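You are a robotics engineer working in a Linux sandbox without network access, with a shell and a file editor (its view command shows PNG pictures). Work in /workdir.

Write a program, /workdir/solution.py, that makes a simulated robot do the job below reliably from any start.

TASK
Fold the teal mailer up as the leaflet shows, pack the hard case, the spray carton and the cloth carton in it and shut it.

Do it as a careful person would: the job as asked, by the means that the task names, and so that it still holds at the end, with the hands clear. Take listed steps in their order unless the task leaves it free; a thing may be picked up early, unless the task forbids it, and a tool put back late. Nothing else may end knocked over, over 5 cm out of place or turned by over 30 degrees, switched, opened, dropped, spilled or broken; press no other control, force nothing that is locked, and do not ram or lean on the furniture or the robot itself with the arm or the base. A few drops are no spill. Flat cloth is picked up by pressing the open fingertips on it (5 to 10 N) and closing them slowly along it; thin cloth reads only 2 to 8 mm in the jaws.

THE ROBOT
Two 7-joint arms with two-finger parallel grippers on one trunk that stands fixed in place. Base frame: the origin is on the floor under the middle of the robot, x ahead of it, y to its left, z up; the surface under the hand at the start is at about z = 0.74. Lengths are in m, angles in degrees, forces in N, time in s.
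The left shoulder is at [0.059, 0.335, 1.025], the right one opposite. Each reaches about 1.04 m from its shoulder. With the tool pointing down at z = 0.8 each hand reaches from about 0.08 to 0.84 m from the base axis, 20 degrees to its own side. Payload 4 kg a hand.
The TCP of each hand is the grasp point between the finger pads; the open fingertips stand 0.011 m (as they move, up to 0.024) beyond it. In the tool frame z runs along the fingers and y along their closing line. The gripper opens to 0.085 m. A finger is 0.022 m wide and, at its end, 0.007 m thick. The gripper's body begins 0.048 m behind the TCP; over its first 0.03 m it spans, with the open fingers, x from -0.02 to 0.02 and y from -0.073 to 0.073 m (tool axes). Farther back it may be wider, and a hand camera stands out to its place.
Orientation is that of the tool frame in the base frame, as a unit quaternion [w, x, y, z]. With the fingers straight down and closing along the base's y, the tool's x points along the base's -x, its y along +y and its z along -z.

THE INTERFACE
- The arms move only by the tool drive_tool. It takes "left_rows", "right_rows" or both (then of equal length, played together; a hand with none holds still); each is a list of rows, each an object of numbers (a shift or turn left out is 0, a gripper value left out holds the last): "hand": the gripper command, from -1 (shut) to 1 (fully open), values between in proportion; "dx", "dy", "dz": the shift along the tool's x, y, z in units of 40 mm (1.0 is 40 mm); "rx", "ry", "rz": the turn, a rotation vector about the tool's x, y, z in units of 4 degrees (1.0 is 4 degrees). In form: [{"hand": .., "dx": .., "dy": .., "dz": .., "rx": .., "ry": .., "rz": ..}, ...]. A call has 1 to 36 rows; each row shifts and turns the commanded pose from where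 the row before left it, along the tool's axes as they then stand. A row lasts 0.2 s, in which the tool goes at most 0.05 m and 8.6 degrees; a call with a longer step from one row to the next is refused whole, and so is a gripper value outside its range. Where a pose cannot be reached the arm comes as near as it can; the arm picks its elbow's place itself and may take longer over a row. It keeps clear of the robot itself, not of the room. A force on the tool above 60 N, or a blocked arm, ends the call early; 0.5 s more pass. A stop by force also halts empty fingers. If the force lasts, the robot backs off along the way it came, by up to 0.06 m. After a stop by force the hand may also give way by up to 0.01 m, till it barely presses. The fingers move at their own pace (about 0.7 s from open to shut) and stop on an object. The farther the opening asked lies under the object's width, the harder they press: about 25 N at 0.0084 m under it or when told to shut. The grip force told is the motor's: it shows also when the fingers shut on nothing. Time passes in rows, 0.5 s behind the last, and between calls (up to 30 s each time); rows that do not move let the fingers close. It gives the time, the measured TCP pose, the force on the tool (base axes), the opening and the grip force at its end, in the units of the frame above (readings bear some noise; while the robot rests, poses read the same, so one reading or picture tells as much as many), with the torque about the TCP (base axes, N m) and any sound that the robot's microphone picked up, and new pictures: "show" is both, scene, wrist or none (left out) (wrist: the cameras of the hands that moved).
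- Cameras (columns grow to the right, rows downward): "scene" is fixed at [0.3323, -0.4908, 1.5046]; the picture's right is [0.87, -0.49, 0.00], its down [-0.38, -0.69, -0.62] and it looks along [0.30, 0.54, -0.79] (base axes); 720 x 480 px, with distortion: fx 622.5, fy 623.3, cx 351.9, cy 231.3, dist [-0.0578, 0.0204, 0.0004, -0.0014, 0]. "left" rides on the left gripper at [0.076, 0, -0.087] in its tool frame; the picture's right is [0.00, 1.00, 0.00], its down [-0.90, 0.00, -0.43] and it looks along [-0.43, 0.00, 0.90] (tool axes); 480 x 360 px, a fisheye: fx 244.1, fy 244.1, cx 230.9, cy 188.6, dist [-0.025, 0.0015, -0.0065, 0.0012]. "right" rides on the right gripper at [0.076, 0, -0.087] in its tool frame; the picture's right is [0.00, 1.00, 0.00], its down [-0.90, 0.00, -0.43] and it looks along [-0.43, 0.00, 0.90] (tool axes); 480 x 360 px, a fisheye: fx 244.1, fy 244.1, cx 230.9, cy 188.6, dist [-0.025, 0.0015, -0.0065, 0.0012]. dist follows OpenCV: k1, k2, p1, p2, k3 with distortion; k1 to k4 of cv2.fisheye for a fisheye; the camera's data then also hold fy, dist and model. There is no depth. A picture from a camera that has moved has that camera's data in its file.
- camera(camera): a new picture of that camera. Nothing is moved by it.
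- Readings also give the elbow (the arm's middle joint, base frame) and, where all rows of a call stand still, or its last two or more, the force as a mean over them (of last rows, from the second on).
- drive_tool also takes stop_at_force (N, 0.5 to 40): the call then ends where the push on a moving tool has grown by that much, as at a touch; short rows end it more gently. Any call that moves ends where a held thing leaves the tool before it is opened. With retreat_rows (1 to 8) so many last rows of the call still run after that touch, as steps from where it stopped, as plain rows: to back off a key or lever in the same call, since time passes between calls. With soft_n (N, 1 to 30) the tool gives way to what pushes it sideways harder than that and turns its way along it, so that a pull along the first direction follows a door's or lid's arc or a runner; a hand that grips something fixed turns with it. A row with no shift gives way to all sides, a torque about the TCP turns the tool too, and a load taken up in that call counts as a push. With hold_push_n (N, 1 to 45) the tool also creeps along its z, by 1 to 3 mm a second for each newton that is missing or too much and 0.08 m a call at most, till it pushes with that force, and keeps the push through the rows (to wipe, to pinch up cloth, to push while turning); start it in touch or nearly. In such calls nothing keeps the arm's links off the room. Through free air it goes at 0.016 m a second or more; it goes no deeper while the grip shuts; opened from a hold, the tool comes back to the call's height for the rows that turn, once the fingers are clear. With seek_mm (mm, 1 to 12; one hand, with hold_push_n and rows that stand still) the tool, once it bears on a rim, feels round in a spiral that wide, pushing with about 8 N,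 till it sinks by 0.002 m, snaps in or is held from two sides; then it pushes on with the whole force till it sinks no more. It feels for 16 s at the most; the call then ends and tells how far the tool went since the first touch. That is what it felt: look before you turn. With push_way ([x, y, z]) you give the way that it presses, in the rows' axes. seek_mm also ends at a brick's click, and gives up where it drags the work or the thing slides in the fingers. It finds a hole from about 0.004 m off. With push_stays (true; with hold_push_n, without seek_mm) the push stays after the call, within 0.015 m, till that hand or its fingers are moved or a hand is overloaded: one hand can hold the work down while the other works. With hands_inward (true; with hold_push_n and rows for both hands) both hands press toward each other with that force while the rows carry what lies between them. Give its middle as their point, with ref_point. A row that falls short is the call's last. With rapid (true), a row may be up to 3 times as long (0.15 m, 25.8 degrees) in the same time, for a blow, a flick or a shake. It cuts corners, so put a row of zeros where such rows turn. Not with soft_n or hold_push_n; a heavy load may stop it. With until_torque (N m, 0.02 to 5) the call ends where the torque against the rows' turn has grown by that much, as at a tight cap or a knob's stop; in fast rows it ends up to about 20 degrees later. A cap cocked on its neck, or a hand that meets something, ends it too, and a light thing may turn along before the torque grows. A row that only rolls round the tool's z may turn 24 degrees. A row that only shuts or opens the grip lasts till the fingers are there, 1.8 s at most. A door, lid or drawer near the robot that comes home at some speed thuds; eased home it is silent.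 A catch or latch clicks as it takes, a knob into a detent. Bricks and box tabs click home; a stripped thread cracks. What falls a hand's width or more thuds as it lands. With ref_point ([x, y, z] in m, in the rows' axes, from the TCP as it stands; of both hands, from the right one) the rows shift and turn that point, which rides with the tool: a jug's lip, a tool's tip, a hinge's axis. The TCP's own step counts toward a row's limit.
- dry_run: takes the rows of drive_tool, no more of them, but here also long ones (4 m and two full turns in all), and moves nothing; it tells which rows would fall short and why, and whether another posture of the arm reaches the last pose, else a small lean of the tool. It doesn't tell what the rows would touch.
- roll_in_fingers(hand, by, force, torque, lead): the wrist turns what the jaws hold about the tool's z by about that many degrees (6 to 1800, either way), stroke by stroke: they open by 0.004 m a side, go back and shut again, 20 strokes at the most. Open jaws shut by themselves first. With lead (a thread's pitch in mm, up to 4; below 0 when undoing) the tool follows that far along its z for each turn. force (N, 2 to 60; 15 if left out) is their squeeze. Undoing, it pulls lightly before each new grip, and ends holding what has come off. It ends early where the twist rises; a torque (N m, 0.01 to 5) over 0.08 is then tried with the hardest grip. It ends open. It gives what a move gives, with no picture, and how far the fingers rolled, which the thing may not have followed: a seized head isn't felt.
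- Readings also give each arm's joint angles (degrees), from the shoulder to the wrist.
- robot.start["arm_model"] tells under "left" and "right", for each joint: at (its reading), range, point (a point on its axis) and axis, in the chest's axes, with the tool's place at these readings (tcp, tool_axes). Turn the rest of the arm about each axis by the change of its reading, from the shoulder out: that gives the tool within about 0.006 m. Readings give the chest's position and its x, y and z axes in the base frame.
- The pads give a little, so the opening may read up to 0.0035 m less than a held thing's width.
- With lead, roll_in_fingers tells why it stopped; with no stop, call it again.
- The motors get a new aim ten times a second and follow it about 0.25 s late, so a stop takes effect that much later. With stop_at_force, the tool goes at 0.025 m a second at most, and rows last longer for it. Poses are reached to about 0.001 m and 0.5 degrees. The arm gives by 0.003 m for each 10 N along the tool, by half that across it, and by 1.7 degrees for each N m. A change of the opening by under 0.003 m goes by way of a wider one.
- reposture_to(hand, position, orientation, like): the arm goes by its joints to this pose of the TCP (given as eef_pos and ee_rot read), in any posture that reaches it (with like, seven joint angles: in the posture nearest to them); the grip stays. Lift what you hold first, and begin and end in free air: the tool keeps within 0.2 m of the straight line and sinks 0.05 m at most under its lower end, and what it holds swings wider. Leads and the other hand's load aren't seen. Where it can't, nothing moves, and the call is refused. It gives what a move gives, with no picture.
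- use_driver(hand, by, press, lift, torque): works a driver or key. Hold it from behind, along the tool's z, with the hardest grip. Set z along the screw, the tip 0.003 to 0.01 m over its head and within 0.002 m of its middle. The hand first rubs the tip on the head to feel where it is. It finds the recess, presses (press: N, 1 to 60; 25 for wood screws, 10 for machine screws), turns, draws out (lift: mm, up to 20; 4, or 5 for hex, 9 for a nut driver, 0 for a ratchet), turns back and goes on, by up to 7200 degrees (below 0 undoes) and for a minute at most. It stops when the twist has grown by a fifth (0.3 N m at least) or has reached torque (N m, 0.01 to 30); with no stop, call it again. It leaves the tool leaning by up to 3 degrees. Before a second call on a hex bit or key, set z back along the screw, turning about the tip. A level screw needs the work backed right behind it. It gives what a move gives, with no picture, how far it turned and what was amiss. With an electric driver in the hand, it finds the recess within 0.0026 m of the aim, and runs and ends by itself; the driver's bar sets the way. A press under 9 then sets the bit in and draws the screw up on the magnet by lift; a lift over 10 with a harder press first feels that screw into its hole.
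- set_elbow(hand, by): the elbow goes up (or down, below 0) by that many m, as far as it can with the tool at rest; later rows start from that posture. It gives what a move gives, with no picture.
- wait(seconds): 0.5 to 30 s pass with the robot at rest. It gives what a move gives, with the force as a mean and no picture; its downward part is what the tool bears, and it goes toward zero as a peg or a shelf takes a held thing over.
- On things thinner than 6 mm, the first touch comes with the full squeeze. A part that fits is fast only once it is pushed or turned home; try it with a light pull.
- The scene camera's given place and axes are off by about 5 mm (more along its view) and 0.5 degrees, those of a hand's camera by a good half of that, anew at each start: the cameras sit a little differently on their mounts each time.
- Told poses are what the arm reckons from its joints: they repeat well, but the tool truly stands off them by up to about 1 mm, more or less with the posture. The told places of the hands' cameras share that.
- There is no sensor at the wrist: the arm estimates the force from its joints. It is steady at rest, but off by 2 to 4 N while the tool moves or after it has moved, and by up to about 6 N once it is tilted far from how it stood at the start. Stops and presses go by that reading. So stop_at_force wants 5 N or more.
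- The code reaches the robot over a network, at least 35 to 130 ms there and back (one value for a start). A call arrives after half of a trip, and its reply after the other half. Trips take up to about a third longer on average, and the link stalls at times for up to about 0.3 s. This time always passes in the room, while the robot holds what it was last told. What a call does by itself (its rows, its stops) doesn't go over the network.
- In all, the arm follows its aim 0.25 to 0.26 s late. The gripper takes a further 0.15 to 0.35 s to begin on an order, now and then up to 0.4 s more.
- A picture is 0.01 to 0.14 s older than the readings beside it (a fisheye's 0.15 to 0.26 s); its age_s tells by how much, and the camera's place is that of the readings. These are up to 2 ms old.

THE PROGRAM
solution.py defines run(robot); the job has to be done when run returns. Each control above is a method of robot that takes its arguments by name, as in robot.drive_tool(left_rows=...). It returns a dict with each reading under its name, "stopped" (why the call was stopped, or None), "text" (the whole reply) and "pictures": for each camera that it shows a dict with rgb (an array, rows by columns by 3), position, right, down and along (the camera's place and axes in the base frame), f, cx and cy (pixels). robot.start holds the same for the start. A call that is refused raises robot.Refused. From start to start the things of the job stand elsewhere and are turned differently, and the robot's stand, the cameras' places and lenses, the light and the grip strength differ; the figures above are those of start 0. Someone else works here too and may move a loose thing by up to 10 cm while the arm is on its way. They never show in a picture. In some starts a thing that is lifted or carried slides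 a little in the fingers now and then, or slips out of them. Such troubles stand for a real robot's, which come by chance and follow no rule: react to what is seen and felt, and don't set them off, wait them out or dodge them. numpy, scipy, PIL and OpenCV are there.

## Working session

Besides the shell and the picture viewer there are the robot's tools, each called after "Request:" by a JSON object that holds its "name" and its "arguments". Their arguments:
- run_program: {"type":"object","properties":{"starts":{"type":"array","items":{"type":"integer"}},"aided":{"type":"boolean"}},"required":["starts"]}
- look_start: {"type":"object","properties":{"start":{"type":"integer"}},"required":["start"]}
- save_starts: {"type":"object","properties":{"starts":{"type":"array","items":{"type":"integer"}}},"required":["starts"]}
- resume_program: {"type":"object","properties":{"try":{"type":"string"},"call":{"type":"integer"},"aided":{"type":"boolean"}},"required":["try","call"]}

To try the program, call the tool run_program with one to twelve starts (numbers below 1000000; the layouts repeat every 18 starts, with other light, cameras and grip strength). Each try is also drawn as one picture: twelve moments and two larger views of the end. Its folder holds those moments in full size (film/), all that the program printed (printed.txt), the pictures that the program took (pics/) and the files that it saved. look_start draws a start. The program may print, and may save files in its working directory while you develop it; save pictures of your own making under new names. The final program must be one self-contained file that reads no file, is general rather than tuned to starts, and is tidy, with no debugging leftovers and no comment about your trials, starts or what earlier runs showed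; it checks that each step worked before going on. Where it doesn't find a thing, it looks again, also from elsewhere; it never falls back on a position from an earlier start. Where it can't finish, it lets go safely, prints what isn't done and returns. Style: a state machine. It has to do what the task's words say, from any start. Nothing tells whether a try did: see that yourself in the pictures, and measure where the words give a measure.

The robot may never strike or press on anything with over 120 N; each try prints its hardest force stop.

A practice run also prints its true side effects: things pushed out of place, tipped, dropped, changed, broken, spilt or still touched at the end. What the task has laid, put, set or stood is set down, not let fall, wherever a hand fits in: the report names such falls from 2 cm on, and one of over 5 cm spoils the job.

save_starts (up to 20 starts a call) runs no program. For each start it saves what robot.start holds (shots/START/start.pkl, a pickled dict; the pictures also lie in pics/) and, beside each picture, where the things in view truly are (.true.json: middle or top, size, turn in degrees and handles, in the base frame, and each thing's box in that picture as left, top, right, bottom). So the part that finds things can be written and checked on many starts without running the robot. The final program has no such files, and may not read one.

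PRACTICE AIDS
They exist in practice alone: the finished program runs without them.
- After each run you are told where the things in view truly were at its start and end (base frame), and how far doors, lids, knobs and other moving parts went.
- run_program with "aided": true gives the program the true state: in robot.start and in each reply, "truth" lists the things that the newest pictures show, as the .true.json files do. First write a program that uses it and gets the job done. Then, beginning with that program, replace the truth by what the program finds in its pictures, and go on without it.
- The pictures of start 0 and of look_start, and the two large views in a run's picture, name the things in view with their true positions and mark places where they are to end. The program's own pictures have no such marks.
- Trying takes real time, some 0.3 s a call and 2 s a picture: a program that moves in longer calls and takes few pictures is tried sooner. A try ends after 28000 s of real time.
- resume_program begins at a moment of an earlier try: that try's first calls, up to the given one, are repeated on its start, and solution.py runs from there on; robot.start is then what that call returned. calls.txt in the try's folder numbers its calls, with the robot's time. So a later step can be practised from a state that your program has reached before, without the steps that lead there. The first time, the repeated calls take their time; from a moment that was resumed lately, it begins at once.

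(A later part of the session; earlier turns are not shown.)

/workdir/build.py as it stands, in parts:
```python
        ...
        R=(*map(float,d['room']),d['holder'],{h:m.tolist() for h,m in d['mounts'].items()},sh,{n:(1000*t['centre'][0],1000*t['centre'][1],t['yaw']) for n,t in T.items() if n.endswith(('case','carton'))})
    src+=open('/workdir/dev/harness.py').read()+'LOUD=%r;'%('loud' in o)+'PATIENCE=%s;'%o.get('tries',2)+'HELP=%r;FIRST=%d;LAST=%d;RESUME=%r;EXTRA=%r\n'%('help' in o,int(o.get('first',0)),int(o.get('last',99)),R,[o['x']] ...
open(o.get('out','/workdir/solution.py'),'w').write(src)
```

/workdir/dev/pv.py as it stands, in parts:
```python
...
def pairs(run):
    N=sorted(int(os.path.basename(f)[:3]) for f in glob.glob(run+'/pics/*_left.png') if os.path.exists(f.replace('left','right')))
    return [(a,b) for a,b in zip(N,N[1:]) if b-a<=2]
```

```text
truly, parts that move: teal mailer left inner wall turns from 90 (shut) to 0 (open) degrees: 0 at the start, 0 to 98.6 on the way, 89.6 at the end; teal mailer left wall top turns from 90 (shut) to 0 (open) degrees: 0 at the start, -0.6 to 98.9 on the way, 89.7 at the end; teal mailer left outer wall turns from 90 (shut) to 0 (open) degrees: -0 at the start, -2 to 90.4 on the way, 89.6 at the end; teal mailer left back ear turns from 90 (shut) to 0 (open) degrees: 0 at the start, -77.7 to 156.4 on the way, 89.5 at the end; teal mailer left front ear turns from 90 (shut) to 0 (open) degrees: -0 at the start, -0 to 151.2 on the way, 89.5 at the end; teal mailer left lid wing turns from 90 (shut) to 0 (open) degrees: 0 at the start, 0 to 157.2 on the way, 91.6 at the end; teal mailer back wall turns from 90 (shut) to 0 (open) degrees: -0 at the start, -0.4 to 162.1 on the way, 91.2 at the end; teal mailer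 front wall turns from 90 (shut) to 0 (open) degrees: 0 at the start, -3.2 to 89.8 on the way, 89.2 at the end
The mailer is folded, packed and shut.

start 730016: the program ran to its end; ended at 947 s after 324 calls; force stops 0; side effects: none; picture: runs/081_start730016/film.png
truly, at the start (base frame, m): teal mailer middle [0.54, 0.03, 0.741], turned 85.0 degrees; hard case middle [0.524, 0.355, 0.757], turned -43.0 degrees; teal mailer inside top [0.536, 0.03, 0.743], turned 85.0 degrees; spray carton middle [0.367, -0.225, 0.751], turned -17.0 degrees; cloth carton middle [0.38, -0.148, 0.749], turned 149.0 degrees; teal mailer right inner wall middle [0.558, 0.233, 0.741], turned to 0.0 degrees (shut 90.0, open 0.0); teal mailer right wall top middle [0.555, 0.199, 0.741], turned to 0.0 degrees (shut 90.0, open 0.0); teal mailer right outer wall middle [0.552, 0.164, 0.741], turned to -0.0 degrees (shut 90.0, open 0.0); teal mailer left inner wall middle [0.523, -0.173, 0.741], turned to 0.0 degrees (shut 90.0, open 0.0); teal mailer right back ear middle [0.465, 0.162, 0.741], turned to 0.0 degrees (shut 90.0, open 0.0); teal mailer left wall top middle [0.526, -0.139, 0.741], turned to 0.0 degrees (shut 90.0, open 0.0); hand nut middle [0.523, -0.49, 0.878], turned -90.0 degrees; worn wheel middle [0.578, -0.345, 0.754], turned -50.0 degrees; clamp flange middle [0.523, -0.49, 0.859], turned -90.0 degrees; teal mailer left outer wall middle [0.529, -0.105, 0.741], turned to -0.0 degrees (shut 90.0, open 0.0); teal mailer right front ear middle [0.637, 0.147, 0.741], turned to -0.0 degrees (shut 90.0, open 0.0)
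truly, at the end (base frame, m): teal mailer right wall top middle [0.452, -0.133, 0.805], turned to 89.9 degrees (shut 90.0, open 0.0); teal mailer left wall top middle [0.465, 0.067, 0.805], turned to 88.5 degrees (shut 90.0, open 0.0); teal mailer right lid wing middle [0.453, -0.124, 0.779], turned to 92.4 degrees (shut 90.0, open 0.0); teal mailer right outer wall middle [0.452, -0.137, 0.773], turned to 89.6 degrees (shut 90.0, open 0.0); teal mailer right inner wall middle [0.452, -0.13, 0.774], turned to 89.4 degrees (shut 90.0, open 0.0); teal mailer left outer wall middle [0.465, 0.07, 0.773], turned to 89.6 degrees (shut 90.0, open 0.0); teal mailer left lid wing middle [0.465, 0.056, 0.779], turned to 95.0 degrees (shut 90.0, open 0.0); teal mailer left inner wall middle [0.464, 0.063, 0.774], turned to 90.9 degrees (shut 90.0, open 0.0); teal mailer lid middle [0.458, -0.033, 0.802], turned to 91.2 degrees (shut 90.0, open 0.0); hand nut middle [0.523, -0.49, 0.878], turned -90.0 degrees; teal mailer front wall middle [0.401, -0.03, 0.773], turned to 89.1 degrees (shut 90.0, open 0.0); clamp flange middle [0.523, -0.49, 0.859], turned -90.0 degrees; teal mailer tuck flap middle [0.404, -0.03, 0.772], turned to 88.4 degrees (shut 90.0, open 0.0); teal mailer back wall middle [0.514, -0.037, 0.773], turned to 91.2 degrees (shut 90.0, open 0.0); new wheel middle [0.523, -0.49, 0.84], turned -90.0 degrees; worn wheel middle [0.578, -0.345, 0.754], turned -50.0 degrees
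truly, parts that move: teal mailer right inner wall turns from 90 (shut) to 0 (open) degrees: 0 at the start, 0 to 98.4 on the way, 89.4 at the end; teal mailer right wall top turns from 90 (shut) to 0 (open) degrees: 0 at the start, 0 to 99.2 on the way, 89.9 at the end; teal mailer right outer wall turns from 90 (shut) to 0 (open) degrees: -0 at the start, -0 to 90.4 on the way, 89.6 at the end; teal mailer left inner wall turns from 90 (shut) to 0 (open) degrees: 0 at the start, 0 to 107.3 on the way, 90.9 at the end; teal mailer right back ear turns from 90 (shut) to 0 (open) degrees: 0 at the start, -77.4 to 158 on the way, 89.5 at the end; teal mailer left wall top turns from 90 (shut) to 0 (open) degrees: 0 at the start, -0.6 to 98.9 on the way, 88.5 at the end; teal mailer left outer wall turns from 90 (shut) to 0 (open) degrees: -0 at the start, -1.7 to 90.4 on the way, 89.6 at the end; teal mailer right front ear turns from 90 (shut) to 0 (open) degrees: -0 at the start, -1.7 to 152.1 on the way, 89.5 at the end
Trouble while packing the spray carton: the spray carton is not in the fingers
The mailer is folded, packed and shut.

start 740008: the program ran to its end; ended at 909 s after 305 calls; force stops 0; side effects: none; picture: runs/081_start740008/film.png
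truly, at the start (base frame, m): teal mailer middle [0.321, 0.066, 0.741], turned -90.0 degrees; hard case middle [0.456, 0.385, 0.757], turned -30.0 degrees; teal mailer inside top [0.325, 0.066, 0.743], turned -90.0 degrees; spray carton middle [0.386, -0.3, 0.751], turned 152.0 degrees; cloth carton middle [0.566, -0.203, 0.749], turned 58.0 degrees; teal mailer left lid wing middle [0.496, 0.182, 0.741], turned to 0.0 degrees (shut 90.0, open 0.0); teal mailer right lid wing middle [0.497, -0.049, 0.741], turned to 0.0 degrees (shut 90.0, open 0.0); teal mailer left back ear middle [0.407, 0.191, 0.741], turned to 0.0 degrees (shut 90.0, open 0.0); worn wheel middle [0.528, -0.345, 0.754], turned -50.0 degrees; teal mailer right back ear middle [0.409, -0.059, 0.741], turned to 0.0 degrees (shut 90.0, open 0.0); teal mailer right inner wall middle [0.323, -0.138, 0.741], turned to 0.0 degrees (shut 90.0, open 0.0); teal mailer lid middle [0.496, 0.067, 0.741], turned to -0.0 degrees (shut 90.0, open 0.0); teal mailer right wall top middle [0.322, -0.104, 0.741], turned to 0.0 degrees (shut 90.0, open 0.0); teal mailer left wall top middle [0.32, 0.236, 0.741], turned to 0.0 degrees (shut 90.0, open 0.0); teal mailer left outer wall middle [0.321, 0.201, 0.741], turned to -0.0 degrees (shut 90.0, open 0.0); hand nut middle [0.473, -0.49, 0.878], turned -90.0 degrees
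truly, at the end (base frame, m): teal mailer right wall top middle [0.453, -0.116, 0.805], turned to 89.4 degrees (shut 90.0, open 0.0); teal mailer left wall top middle [0.461, 0.084, 0.804], turned to 90.8 degrees (shut 90.0, open 0.0); teal mailer right lid wing middle [0.455, -0.107, 0.779], turned to 93.1 degrees (shut 90.0, open 0.0); teal mailer right outer wall middle [0.453, -0.12, 0.773], turned to 89.6 degrees (shut 90.0, open 0.0); teal mailer left lid wing middle [0.462, 0.075, 0.779], turned to 92.8 degrees (shut 90.0, open 0.0); teal mailer left outer wall middle [0.462, 0.087, 0.773], turned to 89.6 degrees (shut 90.0, open 0.0); teal mailer right inner wall middle [0.454, -0.113, 0.774], turned to 89.9 degrees (shut 90.0, open 0.0); teal mailer left inner wall middle [0.461, 0.08, 0.773], turned to 88.6 degrees (shut 90.0, open 0.0); teal mailer lid middle [0.458, -0.016, 0.802], turned to 91.2 degrees (shut 90.0, open 0.0); hand nut middle [0.473, -0.49, 0.878], turned -90.0 degrees; teal mailer front wall middle [0.4, -0.014, 0.773], turned to 89.1 degrees (shut 90.0, open 0.0); teal mailer tuck flap middle [0.404, -0.014, 0.772], turned to 88.4 degrees (shut 90.0, open 0.0); worn wheel middle [0.528, -0.345, 0.754], turned -50.0 degrees; clamp flange middle [0.473, -0.49, 0.859], turned -90.0 degrees; teal mailer back wall middle [0.513, -0.018, 0.773], turned to 91.2 degrees (shut 90.0, open 0.0); new wheel middle [0.473, -0.49, 0.84], turned -90.0 degrees
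truly, parts that move: teal mailer left lid wing turns from 90 (shut) to 0 (open) degrees: 0 at the start, 0 to 159.8 on the way, 92.8 at the end; teal mailer right lid wing turns from 90 (shut) to 0 (open) degrees: 0 at the start, 0 to 157.4 on the way, 93.1 at the end; teal mailer left back ear turns from 90 (shut) to 0 (open) degrees: 0 at the start, -77.8 to 157.3 on the way, 89.5 at the end; teal mailer right back ear turns from 90 (shut) to 0 (open) degrees: 0 at the start, -77.8 to 153.7 on the way, 89.5 at the end; teal mailer right inner wall turns from 90 (shut) to 0 (open) degrees: 0 at the start, 0 to 99.6 on the way, 89.9 at the end; teal mailer lid turns from 90 (shut) to 0 (open) degrees: -0 at the start, -60.6 to 91.2 on the way, 91.2 at the end; teal mailer right wall top turns from 90 (shut) to 0 (open) degrees: 0 at the start, 0 to 99.3 on the way, 89.4 at the end; teal mailer left wall top turns from 90 (shut) to 0 (open) degrees: 0 at the start, -0.7 to 99.2 on the way, 90.8 at the end
The mailer is folded, packed and shut.

start 750004: the program ran to its end; ended at 967 s after 332 calls; force stops 0; side effects: none; picture: runs/081_start750004/film.png
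truly, at the start (base frame, m): teal mailer middle [0.515, 0.161, 0.741], turned 143.0 degrees; hard case middle [0.468, 0.368, 0.757], turned 6.0 degrees; teal mailer inside top [0.513, 0.158, 0.743], turned 143.0 degrees; spray carton middle [0.383, -0.205, 0.751], turned -109.0 degrees; cloth carton middle [0.503, -0.199, 0.749], turned -42.0 degrees; teal mailer right front ear middle [0.467, 0.305, 0.741], turned to -0.0 degrees (shut 90.0, open 0.0); teal mailer left lid wing middle [0.504, -0.048, 0.741], turned to 0.0 degrees (shut 90.0, open 0.0); teal mailer right outer wall middle [0.407, 0.241, 0.741], turned to -0.0 degrees (shut 90.0, open 0.0); teal mailer right wall top middle [0.379, 0.262, 0.741], turned to 0.0 degrees (shut 90.0, open 0.0); teal mailer right inner wall middle [0.351, 0.283, 0.741], turned to 0.0 degrees (shut 90.0, open 0.0); worn wheel middle [0.578, -0.345, 0.754], turned -50.0 degrees; teal mailer front wall middle [0.568, 0.231, 0.741], turned to 0.0 degrees (shut 90.0, open 0.0); hand nut middle [0.523, -0.49, 0.878], turned -90.0 degrees; teal mailer right back ear middle [0.363, 0.166, 0.741], turned to 0.0 degrees (shut 90.0, open 0.0); teal mailer tuck flap middle [0.362, -0.046, 0.741], turned to -0.0 degrees (shut 90.0, open 0.0); clamp flange middle [0.523, -0.49, 0.859], turned -90.0 degrees
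truly, at the end (base frame, m): teal mailer right wall top middle [0.451, -0.119, 0.805], turned to 90.2 degrees (shut 90.0, open 0.0); teal mailer left wall top middle [0.46, 0.081, 0.805], turned to 90.1 degrees (shut 90.0, open 0.0); teal mailer right lid wing middle [0.452, -0.111, 0.779], turned to 89.6 degrees (shut 90.0, open 0.0); teal mailer right outer wall middle [0.451, -0.122, 0.773], turned to 89.6 degrees (shut 90.0, open 0.0); teal mailer right inner wall middle [0.451, -0.115, 0.773], turned to 89.1 degrees (shut 90.0, open 0.0); teal mailer left lid wing middle [0.461, 0.072, 0.779], turned to 91.8 degrees (shut 90.0, open 0.0); teal mailer left outer wall middle [0.46, 0.085, 0.773], turned to 89.6 degrees (shut 90.0, open 0.0); teal mailer left inner wall middle [0.46, 0.078, 0.774], turned to 89.3 degrees (shut 90.0, open 0.0); teal mailer lid middle [0.456, -0.019, 0.802], turned to 91.2 degrees (shut 90.0, open 0.0); teal mailer front wall middle [0.399, -0.016, 0.773], turned to 89.1 degrees (shut 90.0, open 0.0); teal mailer tuck flap middle [0.402, -0.016, 0.772], turned to 88.4 degrees (shut 90.0, open 0.0); hand nut middle [0.523, -0.49, 0.878], turned -90.0 degrees; clamp flange middle [0.523, -0.49, 0.859], turned -90.0 degrees; teal mailer back wall middle [0.511, -0.021, 0.773], turned to 91.2 degrees (shut 90.0, open 0.0); worn wheel middle [0.578, -0.345, 0.754], turned -50.0 degrees; new wheel middle [0.523, -0.49, 0.84], turned -90.0 degrees
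truly, parts that move: teal mailer right front ear turns from 90 (shut) to 0 (open) degrees: -0 at the start, -7.2 to 153.2 on the way, 89.5 at the end; teal mailer left lid wing turns from 90 (shut) to 0 (open) degrees: 0 at the start, 0 to 159.2 on the way, 91.8 at the end; teal mailer right outer wall turns from 90 (shut) to 0 (open) degrees: -0 at the start, -0 to 90.4 on the way, 89.6 at the end; teal mailer right wall top turns from 90 (shut) to 0 (open) degrees: 0 at the start, 0 to 93.1 on the way, 90.2 at the end; teal mailer right inner wall turns from 90 (shut) to 0 (open) degrees: 0 at the start, 0 to 99.8 on the way, 89.1 at the end; teal mailer front wall turns from 90 (shut) to 0 (open) degrees: 0 at the start, -3.1 to 89.5 on the way, 89.1 at the end; teal mailer right back ear turns from 90 (shut) to 0 (open) degrees: 0 at the start, -77.8 to 151.7 on the way, 89.5 at the end; teal mailer tuck flap turns from 90 (shut) to 0 (open) degrees: -0 at the start, -0 to 123.5 on the way, 88.4 at the end
The mailer is folded, packed and shut.

start 760013: the program ran to its end; ended at 982 s after 322 calls; force stops 0; side effects: none; picture: runs/081_start760013/film.png
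truly, at the start (base frame, m): teal mailer middle [0.615, 0.119, 0.741], turned 72.0 degrees; hard case middle [0.48, 0.388, 0.757], turned 149.0 degrees; teal mailer inside top [0.611, 0.12, 0.743], turned 72.0 degrees; spray carton middle [0.44, -0.133, 0.751], turned 76.0 degrees; cloth carton middle [0.475, -0.269, 0.749], turned 27.0 degrees; teal mailer right lid wing middle [0.484, 0.282, 0.741], turned to 0.0 degrees (shut 90.0, open 0.0); teal mailer lid middle [0.449, 0.172, 0.741], turned to -0.0 degrees (shut 90.0, open 0.0); teal mailer right back ear middle [0.571, 0.264, 0.741], turned to 0.0 degrees (shut 90.0, open 0.0); teal mailer back wall middle [0.531, 0.146, 0.741], turned to -0.0 degrees (shut 90.0, open 0.0); teal mailer tuck flap middle [0.37, 0.197, 0.741], turned to -0.0 degrees (shut 90.0, open 0.0); teal mailer right outer wall middle [0.656, 0.248, 0.741], turned to -0.0 degrees (shut 90.0, open 0.0); teal mailer right wall top middle [0.667, 0.281, 0.741], turned to 0.0 degrees (shut 90.0, open 0.0); teal mailer left lid wing middle [0.414, 0.062, 0.741], turned to 0.0 degrees (shut 90.0, open 0.0); teal mailer right inner wall middle [0.677, 0.314, 0.741], turned to 0.0 degrees (shut 90.0, open 0.0); teal mailer left back ear middle [0.495, 0.026, 0.741], turned to 0.0 degrees (shut 90.0, open 0.0); teal mailer right front ear middle [0.736, 0.212, 0.741], turned to -0.0 degrees (shut 90.0, open 0.0)
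truly, at the end (base frame, m): teal mailer right wall top middle [0.458, -0.099, 0.805], turned to 88.6 degrees (shut 90.0, open 0.0); teal mailer left wall top middle [0.463, 0.101, 0.805], turned to 88.0 degrees (shut 90.0, open 0.0); teal mailer right outer wall middle [0.457, -0.103, 0.773], turned to 89.6 degrees (shut 90.0, open 0.0); teal mailer right lid wing middle [0.459, -0.09, 0.779], turned to 93.8 degrees (shut 90.0, open 0.0); teal mailer left lid wing middle [0.464, 0.092, 0.779], turned to 92.4 degrees (shut 90.0, open 0.0); teal mailer left outer wall middle [0.463, 0.104, 0.773], turned to 89.6 degrees (shut 90.0, open 0.0); teal mailer right inner wall middle [0.458, -0.096, 0.774], turned to 90.8 degrees (shut 90.0, open 0.0); teal mailer left inner wall middle [0.463, 0.097, 0.774], turned to 91.4 degrees (shut 90.0, open 0.0); teal mailer lid middle [0.461, 0.001, 0.802], turned to 91.2 degrees (shut 90.0, open 0.0); hand nut middle [0.573, -0.44, 0.878], turned -90.0 degrees; teal mailer front wall middle [0.404, 0.002, 0.773], turned to 89.2 degrees (shut 90.0, open 0.0); teal mailer tuck flap middle [0.407, 0.002, 0.772], turned to 88.4 degrees (shut 90.0, open 0.0); clamp flange middle [0.573, -0.44, 0.859], turned -90.0 degrees; teal mailer back wall middle [0.516, -0.001, 0.773], turned to 91.2 degrees (shut 90.0, open 0.0); new wheel middle [0.573, -0.44, 0.84], turned -90.0 degrees; polishing wheel middle [0.573, -0.44, 0.812], turned -90.0 degrees
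truly, parts that move: teal mailer right lid wing turns from 90 (shut) to 0 (open) degrees: 0 at the start, 0 to 158.7 on the way, 93.8 at the end; teal mailer lid turns from 90 (shut) to 0 (open) degrees: -0 at the start, -60.4 to 91.3 on the way, 91.2 at the end; teal mailer right back ear turns from 90 (shut) to 0 (open) degrees: 0 at the start, -77.5 to 154.5 on the way, 89.5 at the end; teal mailer back wall turns from 90 (shut) to 0 (open) degrees: -0 at the start, -0.3 to 162 on the way, 91.2 at the end; teal mailer tuck flap turns from 90 (shut) to 0 (open) degrees: -0 at the start, -0 to 122.6 on the way, 88.4 at the end; teal mailer right outer wall turns from 90 (shut) to 0 (open) degrees: -0 at the start, -0 to 90.4 on the way, 89.6 at the end; teal mailer right wall top turns from 90 (shut) to 0 (open) degrees: 0 at the start, 0 to 99.2 on the way, 88.6 at the end; teal mailer left lid wing turns from 90 (shut) to 0 (open) degrees: 0 at the start, 0 to 161.6 on the way, 92.4 at the end
Trouble while laying the blank straight: the cloth carton is not in the fingers
The mailer is folded, packed and shut.

start 770005: the program ran to its end; ended at 882 s after 304 calls; force stops 0; side effects: none; picture: runs/081_start770005/film.png
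truly, at the start (base frame, m): teal mailer middle [0.423, 0.081, 0.741], turned -90.0 degrees; hard case middle [0.364, 0.371, 0.757], turned 36.0 degrees; teal mailer inside top [0.427, 0.081, 0.743], turned -90.0 degrees; spray carton middle [0.346, -0.208, 0.751], turned -154.0 degrees; cloth carton middle [0.519, -0.213, 0.749], turned -80.0 degrees; teal mailer left back ear middle [0.51, 0.206, 0.741], turned to 0.0 degrees (shut 90.0, open 0.0); teal mailer left inner wall middle [0.424, 0.285, 0.741], turned to 0.0 degrees (shut 90.0, open 0.0); teal mailer left lid wing middle [0.598, 0.196, 0.741], turned to 0.0 degrees (shut 90.0, open 0.0); teal mailer left wall top middle [0.424, 0.251, 0.741], turned to 0.0 degrees (shut 90.0, open 0.0); teal mailer left outer wall middle [0.424, 0.216, 0.741], turned to -0.0 degrees (shut 90.0, open 0.0); teal mailer right back ear middle [0.51, -0.044, 0.741], turned to 0.0 degrees (shut 90.0, open 0.0); teal mailer right inner wall middle [0.423, -0.123, 0.741], turned to 0.0 degrees (shut 90.0, open 0.0); teal mailer right wall top middle [0.423, -0.089, 0.741], turned to 0.0 degrees (shut 90.0, open 0.0); teal mailer right lid wing middle [0.598, -0.035, 0.741], turned to 0.0 degrees (shut 90.0, open 0.0); teal mailer right outer wall middle [0.423, -0.054, 0.741], turned to -0.0 degrees (shut 90.0, open 0.0); teal mailer left front ear middle [0.337, 0.206, 0.741], turned to -0.0 degrees (shut 90.0, open 0.0)
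truly, at the end (base frame, m): teal mailer left wall top middle [0.456, 0.083, 0.805], turned to 89.4 degrees (shut 90.0, open 0.0); teal mailer right wall top middle [0.455, -0.117, 0.805], turned to 90.1 degrees (shut 90.0, open 0.0); teal mailer left lid wing middle [0.456, 0.073, 0.779], turned to 93.5 degrees (shut 90.0, open 0.0); teal mailer left outer wall middle [0.456, 0.086, 0.773], turned to 89.6 degrees (shut 90.0, open 0.0); teal mailer right lid wing middle [0.456, -0.109, 0.779], turned to 90.3 degrees (shut 90.0, open 0.0); teal mailer right outer wall middle [0.455, -0.121, 0.773], turned to 89.6 degrees (shut 90.0, open 0.0); teal mailer left inner wall middle [0.456, 0.079, 0.774], turned to 90.0 degrees (shut 90.0, open 0.0); teal mailer right inner wall middle [0.455, -0.114, 0.774], turned to 89.3 degrees (shut 90.0, open 0.0); teal mailer lid middle [0.455, -0.017, 0.802], turned to 91.2 degrees (shut 90.0, open 0.0); hand nut middle [0.473, -0.49, 0.878], turned -90.0 degrees; clamp flange middle [0.473, -0.49, 0.859], turned -90.0 degrees; teal mailer front wall middle [0.398, -0.017, 0.773], turned to 89.2 degrees (shut 90.0, open 0.0); teal mailer tuck flap middle [0.401, -0.017, 0.772], turned to 88.4 degrees (shut 90.0, open 0.0); worn wheel middle [0.528, -0.345, 0.754], turned -50.0 degrees; new wheel middle [0.473, -0.49, 0.84], turned -90.0 degrees; teal mailer back wall middle [0.511, -0.018, 0.773], turned to 91.2 degrees (shut 90.0, open 0.0)
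truly, parts that move: teal mailer left back ear turns from 90 (shut) to 0 (open) degrees: 0 at the start, -77.9 to 156.1 on the way, 89.5 at the end; teal mailer left inner wall turns from 90 (shut) to 0 (open) degrees: 0 at the start, 0 to 100.4 on the way, 90 at the end; teal mailer left lid wing turns from 90 (shut) to 0 (open) degrees: 0 at the start, 0 to 160.4 on the way, 93.5 at the end; teal mailer left wall top turns from 90 (shut) to 0 (open) degrees: 0 at the start, -0.8 to 99.2 on the way, 89.4 at the end; teal mailer left outer wall turns from 90 (shut) to 0 (open) degrees: -0 at the start, -1.6 to 90.4 on the way, 89.6 at the end; teal mailer right back ear turns from 90 (shut) to 0 (open) degrees: 0 at the start, -77.9 to 151.7 on the way, 89.5 at the end; teal mailer right inner wall turns from 90 (shut) to 0 (open) degrees: 0 at the start, 0 to 99.7 on the way, 89.3 at the end; teal mailer right wall top turns from 90 (shut) to 0 (open) degrees: 0 at the start, 0 to 98.6 on the way, 90.1 at the end
The mailer is folded, packed and shut.

start 780017: the program ran to its end; ended at 873 s after 300 calls; force stops 0; side effects: none; picture: runs/081_start780017/film.png
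truly, at the start (base frame, m): teal mailer middle [0.579, 0.064, 0.741], turned -109.0 degrees; hard case middle [0.646, 0.354, 0.757], turned 2.0 degrees; teal mailer inside top [0.583, 0.063, 0.743], turned -109.0 degrees; spray carton middle [0.446, -0.168, 0.751], turned -41.0 degrees; cloth carton middle [0.551, -0.232, 0.749], turned -42.0 degrees; teal mailer left front ear middle [0.538, 0.21, 0.741], turned to -0.0 degrees (shut 90.0, open 0.0); teal mailer right inner wall middle [0.513, -0.129, 0.741], turned to 0.0 degrees (shut 90.0, open 0.0); teal mailer right wall top middle [0.524, -0.097, 0.741], turned to 0.0 degrees (shut 90.0, open 0.0); teal mailer front wall middle [0.496, 0.093, 0.741], turned to 0.0 degrees (shut 90.0, open 0.0); teal mailer left outer wall middle [0.623, 0.192, 0.741], turned to -0.0 degrees (shut 90.0, open 0.0); teal mailer right outer wall middle [0.535, -0.064, 0.741], turned to -0.0 degrees (shut 90.0, open 0.0); teal mailer left wall top middle [0.635, 0.224, 0.741], turned to 0.0 degrees (shut 90.0, open 0.0); teal mailer left inner wall middle [0.646, 0.257, 0.741], turned to 0.0 degrees (shut 90.0, open 0.0); teal mailer right back ear middle [0.62, -0.082, 0.741], turned to 0.0 degrees (shut 90.0, open 0.0); teal mailer right front ear middle [0.457, -0.026, 0.741], turned to -0.0 degrees (shut 90.0, open 0.0); teal mailer left back ear middle [0.702, 0.154, 0.741], turned to 0.0 degrees (shut 90.0, open 0.0)
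truly, at the end (base frame, m): teal mailer right wall top middle [0.48, -0.117, 0.805], turned to 89.5 degrees (shut 90.0, open 0.0); teal mailer left wall top middle [0.486, 0.084, 0.805], turned to 90.1 degrees (shut 90.0, open 0.0); teal mailer right lid wing middle [0.481, -0.107, 0.779], turned to 93.0 degrees (shut 90.0, open 0.0); teal mailer right outer wall middle [0.479, -0.12, 0.773], turned to 89.6 degrees (shut 90.0, open 0.0); teal mailer left outer wall middle [0.486, 0.087, 0.773], turned to 89.6 degrees (shut 90.0, open 0.0); teal mailer left lid wing middle [0.486, 0.074, 0.779], turned to 94.2 degrees (shut 90.0, open 0.0); teal mailer right inner wall middle [0.48, -0.113, 0.774], turned to 89.9 degrees (shut 90.0, open 0.0); teal mailer left inner wall middle [0.485, 0.08, 0.774], turned to 89.2 degrees (shut 90.0, open 0.0); teal mailer lid middle [0.483, -0.017, 0.802], turned to 91.2 degrees (shut 90.0, open 0.0); teal mailer front wall middle [0.426, -0.015, 0.773], turned to 89.2 degrees (shut 90.0, open 0.0); teal mailer back wall middle [0.538, -0.018, 0.773], turned to 91.2 degrees (shut 90.0, open 0.0); hand nut middle [0.623, -0.49, 0.878], turned -90.0 degrees; clamp flange middle [0.623, -0.49, 0.859], turned -90.0 degrees; new wheel middle [0.623, -0.49, 0.84], turned -90.0 degrees; worn wheel middle [0.678, -0.345, 0.754], turned -50.0 degrees; polishing wheel middle [0.623, -0.49, 0.812], turned -90.0 degrees
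truly, parts that move: teal mailer left front ear turns from 90 (shut) to 0 (open) degrees: -0 at the start, -0 to 151 on the way, 89.5 at the end; teal mailer right inner wall turns from 90 (shut) to 0 (open) degrees: 0 at the start, 0 to 98.4 on the way, 89.9 at the end; teal mailer right wall top turns from 90 (shut) to 0 (open) degrees: 0 at the start, 0 to 99.4 on the way, 89.5 at the end; teal mailer front wall turns from 90 (shut) to 0 (open) degrees: 0 at the start, -3.5 to 89.7 on the way, 89.2 at the end; teal mailer left outer wall turns from 90 (shut) to 0 (open) degrees: -0 at the start, -1.2 to 90.4 on the way, 89.6 at the end; teal mailer right outer wall turns from 90 (shut) to 0 (open) degrees: -0 at the start, -0 to 90.4 on the way, 89.6 at the end; teal mailer left wall top turns from 90 (shut) to 0 (open) degrees: 0 at the start, -0.6 to 99 on the way, 90.1 at the end; teal mailer left inner wall turns from 90 (shut) to 0 (open) degrees: 0 at the start, 0 to 99.1 on the way, 89.2 at the end
The mailer is folded, packed and shut.

start 790011: the program ran to its end; ended at 900 s after 298 calls; force stops 0; side effects: none; picture: runs/081_start790011/film.png
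truly, at the start (base frame, m): teal mailer middle [0.539, 0.206, 0.741], turned -159.0 degrees; hard case middle [0.519, 0.518, 0.757], turned 21.0 degrees; teal mailer inside top [0.541, 0.202, 0.743], turned -159.0 degrees; spray carton middle [0.483, -0.116, 0.751], turned -82.0 degrees; cloth carton middle [0.494, -0.236, 0.749], turned 20.0 degrees; teal mailer right lid wing middle [0.494, 0.001, 0.741], turned to 0.0 degrees (shut 90.0, open 0.0); teal mailer tuck flap middle [0.631, -0.035, 0.741], turned to -0.0 degrees (shut 90.0, open 0.0); teal mailer lid middle [0.601, 0.043, 0.741], turned to -0.0 degrees (shut 90.0, open 0.0); worn wheel middle [0.628, -0.245, 0.754], turned -50.0 degrees; teal mailer right back ear middle [0.453, 0.08, 0.741], turned to 0.0 degrees (shut 90.0, open 0.0); hand nut middle [0.573, -0.39, 0.878], turned -90.0 degrees; clamp flange middle [0.573, -0.39, 0.859], turned -90.0 degrees; teal mailer front wall middle [0.508, 0.288, 0.741], turned to 0.0 degrees (shut 90.0, open 0.0); teal mailer back wall middle [0.571, 0.123, 0.741], turned to -0.0 degrees (shut 90.0, open 0.0); teal mailer right front ear middle [0.392, 0.242, 0.741], turned to -0.0 degrees (shut 90.0, open 0.0); new wheel middle [0.573, -0.39, 0.84], turned -90.0 degrees
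truly, at the end (base frame, m): teal mailer right wall top middle [0.451, -0.102, 0.805], turned to 86.0 degrees (shut 90.0, open 0.0); teal mailer left wall top middle [0.464, 0.098, 0.805], turned to 89.7 degrees (shut 90.0, open 0.0); teal mailer right lid wing middle [0.453, -0.094, 0.779], turned to 91.8 degrees (shut 90.0, open 0.0); teal mailer right outer wall middle [0.451, -0.106, 0.773], turned to 89.6 degrees (shut 90.0, open 0.0); teal mailer right inner wall middle [0.451, -0.099, 0.774], turned to 93.3 degrees (shut 90.0, open 0.0); teal mailer left outer wall middle [0.464, 0.101, 0.773], turned to 89.6 degrees (shut 90.0, open 0.0); teal mailer left lid wing middle [0.464, 0.089, 0.779], turned to 91.8 degrees (shut 90.0, open 0.0); teal mailer left inner wall middle [0.464, 0.094, 0.774], turned to 89.6 degrees (shut 90.0, open 0.0); teal mailer lid middle [0.458, -0.002, 0.802], turned to 91.2 degrees (shut 90.0, open 0.0); hand nut middle [0.573, -0.39, 0.878], turned -90.0 degrees; clamp flange middle [0.573, -0.39, 0.859], turned -90.0 degrees; teal mailer front wall middle [0.401, 0.001, 0.773], turned to 89.1 degrees (shut 90.0, open 0.0); teal mailer tuck flap middle [0.404, 0.001, 0.772], turned to 88.4 degrees (shut 90.0, open 0.0); new wheel middle [0.573, -0.39, 0.84], turned -90.0 degrees; teal mailer back wall middle [0.513, -0.006, 0.773], turned to 91.2 degrees (shut 90.0, open 0.0); polishing wheel middle [0.573, -0.39, 0.812], turned -90.0 degrees
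truly, parts that move: teal mailer right lid wing turns from 90 (shut) to 0 (open) degrees: 0 at the start, 0 to 154.9 on the way, 91.8 at the end; teal mailer tuck flap turns from 90 (shut) to 0 (open) degrees: -0 at the start, -0 to 122.5 on the way, 88.4 at the end; teal mailer lid turns from 90 (shut) to 0 (open) degrees: -0 at the start, -60.5 to 91.2 on the way, 91.2 at the end; teal mailer right back ear turns from 90 (shut) to 0 (open) degrees: 0 at the start, -77 to 153.5 on the way, 89.5 at the end; teal mailer front wall turns from 90 (shut) to 0 (open) degrees: 0 at the start, -3.3 to 89.7 on the way, 89.1 at the end; teal mailer back wall turns from 90 (shut) to 0 (open) degrees: -0 at the start, -0.4 to 161.8 on the way, 91.2 at the end; teal mailer right front ear turns from 90 (shut) to 0 (open) degrees: -0 at the start, -2.5 to 152.9 on the way, 89.5 at the end; teal mailer left front ear turns from 90 (shut) to 0 (open) degrees: -0 at the start, -0 to 150.9 on the way, 89.5 at the end
The mailer is folded, packed and shut.

start 800004: the program ran to its end; ended at 892 s after 308 calls; force stops 0; side effects: none; picture: runs/081_start800004/film.png
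truly, at the start (base frame, m): teal mailer middle [0.548, 0.023, 0.741], turned -86.0 degrees; hard case middle [0.517, 0.395, 0.757], turned -48.0 degrees; teal mailer inside top [0.552, 0.023, 0.743], turned -86.0 degrees; spray carton middle [0.699, -0.193, 0.751], turned 76.0 degrees; cloth carton middle [0.463, -0.277, 0.749], turned -161.0 degrees; teal mailer right inner wall middle [0.561, -0.181, 0.741], turned to 0.0 degrees (shut 90.0, open 0.0); teal mailer right wall top middle [0.559, -0.147, 0.741], turned to 0.0 degrees (shut 90.0, open 0.0); teal mailer right outer wall middle [0.557, -0.112, 0.741], turned to -0.0 degrees (shut 90.0, open 0.0); teal mailer right front ear middle [0.469, -0.108, 0.741], turned to -0.0 degrees (shut 90.0, open 0.0); teal mailer left inner wall middle [0.534, 0.226, 0.741], turned to 0.0 degrees (shut 90.0, open 0.0); teal mailer left wall top middle [0.537, 0.192, 0.741], turned to 0.0 degrees (shut 90.0, open 0.0); teal mailer right back ear middle [0.642, -0.096, 0.741], turned to 0.0 degrees (shut 90.0, open 0.0); teal mailer left outer wall middle [0.539, 0.157, 0.741], turned to -0.0 degrees (shut 90.0, open 0.0); teal mailer left front ear middle [0.453, 0.142, 0.741], turned to -0.0 degrees (shut 90.0, open 0.0); teal mailer front wall middle [0.46, 0.017, 0.741], turned to 0.0 degrees (shut 90.0, open 0.0); teal mailer left back ear middle [0.626, 0.153, 0.741], turned to 0.0 degrees (shut 90.0, open 0.0)
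truly, at the end (base frame, m): teal mailer right wall top middle [0.477, -0.115, 0.805], turned to 90.4 degrees (shut 90.0, open 0.0); teal mailer left wall top middle [0.484, 0.086, 0.805], turned to 90.1 degrees (shut 90.0, open 0.0); teal mailer right lid wing middle [0.478, -0.105, 0.779], turned to 92.9 degrees (shut 90.0, open 0.0); teal mailer right outer wall middle [0.477, -0.118, 0.773], turned to 89.6 degrees (shut 90.0, open 0.0); teal mailer left lid wing middle [0.484, 0.078, 0.779], turned to 90.1 degrees (shut 90.0, open 0.0); teal mailer left outer wall middle [0.484, 0.089, 0.773], turned to 89.6 degrees (shut 90.0, open 0.0); teal mailer right inner wall middle [0.477, -0.111, 0.773], turned to 88.9 degrees (shut 90.0, open 0.0); teal mailer left inner wall middle [0.483, 0.082, 0.774], turned to 89.3 degrees (shut 90.0, open 0.0); teal mailer lid middle [0.481, -0.014, 0.802], turned to 91.2 degrees (shut 90.0, open 0.0); teal mailer front wall middle [0.424, -0.013, 0.773], turned to 89.2 degrees (shut 90.0, open 0.0); teal mailer tuck flap middle [0.427, -0.013, 0.772], turned to 88.4 degrees (shut 90.0, open 0.0); teal mailer back wall middle [0.536, -0.016, 0.773], turned to 91.2 degrees (shut 90.0, open 0.0); hand nut middle [0.623, -0.49, 0.878], turned -90.0 degrees; clamp flange middle [0.623, -0.49, 0.859], turned -90.0 degrees; new wheel middle [0.623, -0.49, 0.84], turned -90.0 degrees; worn wheel middle [0.678, -0.345, 0.754], turned -50.0 degrees
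truly, parts that move: teal mailer right inner wall turns from 90 (shut) to 0 (open) degrees: 0 at the start, 0 to 99.3 on the way, 88.9 at the end; teal mailer right wall top turns from 90 (shut) to 0 (open) degrees: 0 at the start, 0 to 99.2 on the way, 90.4 at the end; teal mailer right outer wall turns from 90 (shut) to 0 (open) degrees: -0 at the start, -0 to 90.4 on the way, 89.6 at the end; teal mailer right front ear turns from 90 (shut) to 0 (open) degrees: -0 at the start, -2.2 to 152.4 on the way, 89.5 at the end; teal mailer left inner wall turns from 90 (shut) to 0 (open) degrees: 0 at the start, 0 to 99.5 on the way, 89.3 at the end; teal mailer left wall top turns from 90 (shut) to 0 (open) degrees: 0 at the start, -0.6 to 99.3 on the way, 90.1 at the end; teal mailer right back ear turns from 90 (shut) to 0 (open) degrees: 0 at the start, -77.6 to 156.3 on the way, 89.5 at the end; teal mailer left outer wall turns from 90 (shut) to 0 (open) degrees: -0 at the start, -2 to 90.4 on the way, 89.6 at the end
Trouble while locking the left side: the right hand has no hold of the card
The mailer is folded, packed and shut.

start 810014: the program ran to its end; ended at 927 s after 313 calls; force stops 0; side effects: none; picture: runs/081_start810014/film.png
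truly, at the start (base frame, m): teal mailer middle [0.525, 0.166, 0.741], turned -78.0 degrees; hard case middle [0.482, 0.447, 0.757], turned 176.0 degrees; teal mailer inside top [0.529, 0.167, 0.743], turned -78.0 degrees; spray carton middle [0.42, -0.156, 0.751], turned -73.0 degrees; cloth carton middle [0.614, -0.135, 0.749], turned -151.0 degrees; teal mailer left inner wall middle [0.483, 0.366, 0.741], turned to 0.0 degrees (shut 90.0, open 0.0); teal mailer left wall top middle [0.49, 0.332, 0.741], turned to 0.0 degrees (shut 90.0, open 0.0); teal mailer left outer wall middle [0.497, 0.298, 0.741], turned to -0.0 degrees (shut 90.0, open 0.0); teal mailer left back ear middle [0.584, 0.306, 0.741], turned to 0.0 degrees (shut 90.0, open 0.0); teal mailer left lid wing middle [0.673, 0.314, 0.741], turned to 0.0 degrees (shut 90.0, open 0.0); teal mailer left front ear middle [0.415, 0.271, 0.741], turned to -0.0 degrees (shut 90.0, open 0.0); teal mailer right front ear middle [0.465, 0.026, 0.741], turned to -0.0 degrees (shut 90.0, open 0.0); teal mailer back wall middle [0.611, 0.184, 0.741], turned to -0.0 degrees (shut 90.0, open 0.0); teal mailer right wall top middle [0.559, -0.001, 0.741], turned to 0.0 degrees (shut 90.0, open 0.0); teal mailer right inner wall middle [0.566, -0.034, 0.741], turned to 0.0 degrees (shut 90.0, open 0.0); teal mailer lid middle [0.696, 0.201, 0.741], turned to -0.0 degrees (shut 90.0, open 0.0)
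truly, at the end (base frame, m): teal mailer right wall top middle [0.458, -0.102, 0.805], turned to 89.0 degrees (shut 90.0, open 0.0); teal mailer left wall top middle [0.464, 0.099, 0.804], turned to 90.8 degrees (shut 90.0, open 0.0); teal mailer right outer wall middle [0.458, -0.105, 0.773], turned to 89.6 degrees (shut 90.0, open 0.0); teal mailer right lid wing middle [0.46, -0.092, 0.779], turned to 92.9 degrees (shut 90.0, open 0.0); teal mailer left outer wall middle [0.465, 0.102, 0.773], turned to 89.6 degrees (shut 90.0, open 0.0); teal mailer left lid wing middle [0.465, 0.088, 0.779], turned to 94.7 degrees (shut 90.0, open 0.0); teal mailer right inner wall middle [0.459, -0.098, 0.774], turned to 90.3 degrees (shut 90.0, open 0.0); teal mailer left inner wall middle [0.464, 0.095, 0.773], turned to 88.6 degrees (shut 90.0, open 0.0); teal mailer lid middle [0.462, -0.002, 0.802], turned to 91.2 degrees (shut 90.0, open 0.0); hand nut middle [0.573, -0.44, 0.878], turned -90.0 degrees; teal mailer front wall middle [0.405, 0.0, 0.773], turned to 89.2 degrees (shut 90.0, open 0.0); teal mailer tuck flap middle [0.408, 0.0, 0.772], turned to 88.4 degrees (shut 90.0, open 0.0); clamp flange middle [0.573, -0.44, 0.859], turned -90.0 degrees; teal mailer back wall middle [0.517, -0.003, 0.773], turned to 91.2 degrees (shut 90.0, open 0.0); new wheel middle [0.573, -0.44, 0.84], turned -90.0 degrees; polishing wheel middle [0.573, -0.44, 0.812], turned -90.0 degrees
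truly, parts that move: teal mailer left inner wall turns from 90 (shut) to 0 (open) degrees: 0 at the start, 0 to 99.9 on the way, 88.6 at the end; teal mailer left wall top turns from 90 (shut) to 0 (open) degrees: 0 at the start, -0.7 to 99.1 on the way, 90.8 at the end; teal mailer left outer wall turns from 90 (shut) to 0 (open) degrees: -0 at the start, -1.8 to 90.4 on the way, 89.6 at the end; teal mailer left back ear turns from 90 (shut) to 0 (open) degrees: 0 at the start, -77.2 to 158.2 on the way, 89.5 at the end; teal mailer left lid wing turns from 90 (shut) to 0 (open) degrees: 0 at the start, 0 to 161.9 on the way, 94.7 at the end; teal mailer left front ear turns from 90 (shut) to 0 (open) degrees: -0 at the start, -0 to 153.1 on the way, 89.5 at the end; teal mailer right front ear turns from 90 (shut) to 0 (open) degrees: -0 at the start, -1.4 to 152.4 on the way, 89.5 at the end; teal mailer back wall turns from 90 (shut) to 0 (open) degrees: -0 at the start, -0.4 to 161.9 on the way, 91.2 at the end
Trouble while packing the hard case: stopped in row 7 (left hand): the held thing left the tool; the commanded pose is now the measured one
The mailer is folded, packed and shut.
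```

```bash
cd /workdir && cat dev/pv.py; for d in runs/081_start*; do echo $d $(ls $d/pics | wc -l) $(ls $d/film | wc -l); done; ls runs/081_start810014/pics | tail -12; ls runs/081_start810014/film; cat runs/081_start810014/printed.txt
```

```text
"""views from a run's pics/ (no mounts)"""
import sys,json,glob,os; sys.path[:0]=['/tmp']
from devsol import *
CAM=np.array([[0,1,0],[-.9,0,-.43],[-.43,0,.9]]); CAM=unit(CAM)
def views(run,*ns):
    out=[]
    for n in ns:
        P={};A={}
        for h in HANDS:
            f='%s/pics/%03d_%s'%(run,n,h)
            if not os.path.exists(f+'.png'): continue
            p=json.load(open(f+'.json')); p['rgb']=cv2.imread(f+'.png')[...,::-1]; P[h]=p
            R=np.array([p[k] for k in('right','down','along')]).T@CAM; A[h]=Aim(1000*np.array(p['position'])-R@[76,0,-87],R,0.)
        out+=[View(h,P[h],A,np.zeros(6)) for h in P]
    return out
def pairs(run):
    N=sorted(int(os.path.basename(f)[:3]) for f in glob.glob(run+'/pics/*_left.png') if os.path.exists(f.replace('left','right')))
    return [(a,b) for a,b in zip(N,N[1:]) if b-a<=2]
runs/081_start700002 164 12
runs/081_start710012 150 12
runs/081_start720006 148 12
runs/081_start730016 172 12
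runs/081_start740008 150 12
runs/081_start750004 184 12
runs/081_start760013 174 12
runs/081_start770005 150 12
runs/081_start780017 150 12
runs/081_start790011 150 12
runs/081_start800004 158 12
runs/081_start810014 162 12
343_left.json
343_left.png
343_right.json
343_right.png
362_left.json
362_left.png
362_right.json
362_right.png
363_left.json
363_left.png
363_right.json
363_right.png
00_0s.png
01_31s.png
02_67s.png
03_101s.png
04_154s.png
05_197s.png
06_289s.png
07_364s.png
08_514s.png
09_644s.png
10_842s.png
11_927s.png
Trouble while packing the hard case: stopped in row 7 (left hand): the held thing left the tool; the commanded pose is now the measured one
The mailer is folded, packed and shut.
```

View /workdir/runs/081_start810014/film.png

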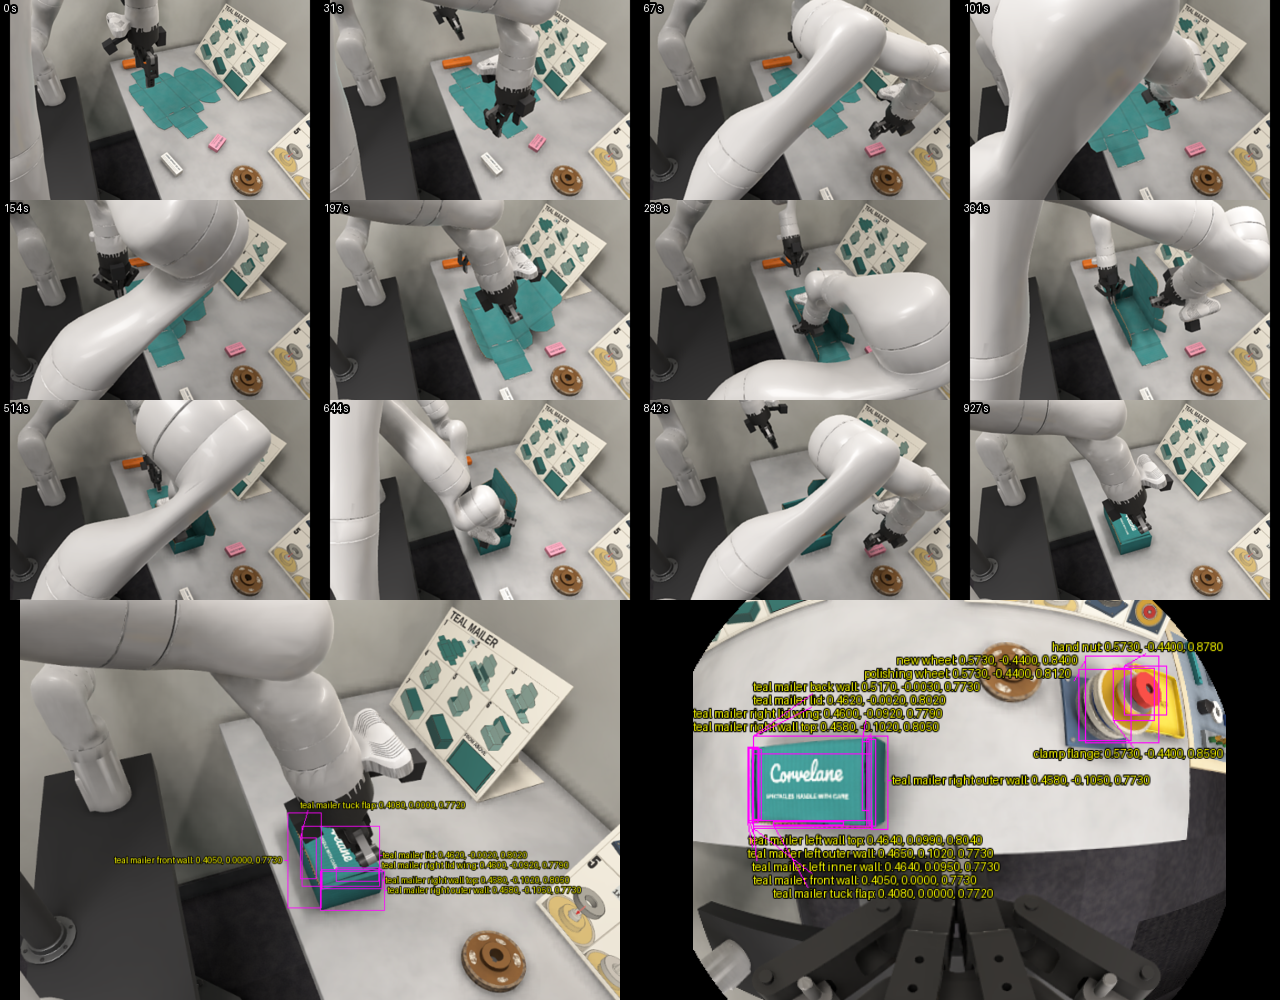

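```bash
cd /workdir && python3 build.py out=/tmp/devsol.py && cat > /tmp/inbox.py <<'E'
import sys; sys.path.insert(0,'/workdir/dev')
from pv import *
tiles=[]
for run in sorted(glob.glob('/workdir/runs/081_start*')):
    a,b=pairs(run)[-2]
    im=cv2.imread('%s/pics/%03d_right.png'%(run,b)); im2=cv2.imread('%s/pics/%03d_left.png'%(run,b))
    t=np.hstack([im[90:260,30:200],im2[90:260,270:440]])
    t=cv2.resize(t,None,fx=1.3,fy=1.3,interpolation=cv2.INTER_CUBIC)
    cv2.putText(t,run[-6:],(4,16),0,0.55,(0,0,255),2); tiles.append(t)
cv2.imwrite('/tmp/inbox.png',np.vstack([np.hstack(tiles[i:i+3]) for i in range(0,12,3)]))
E
OMP_NUM_THREADS=1 python3 /tmp/inbox.py; cmp solution.py dev/final_081.py && echo same
```

```text
same
```

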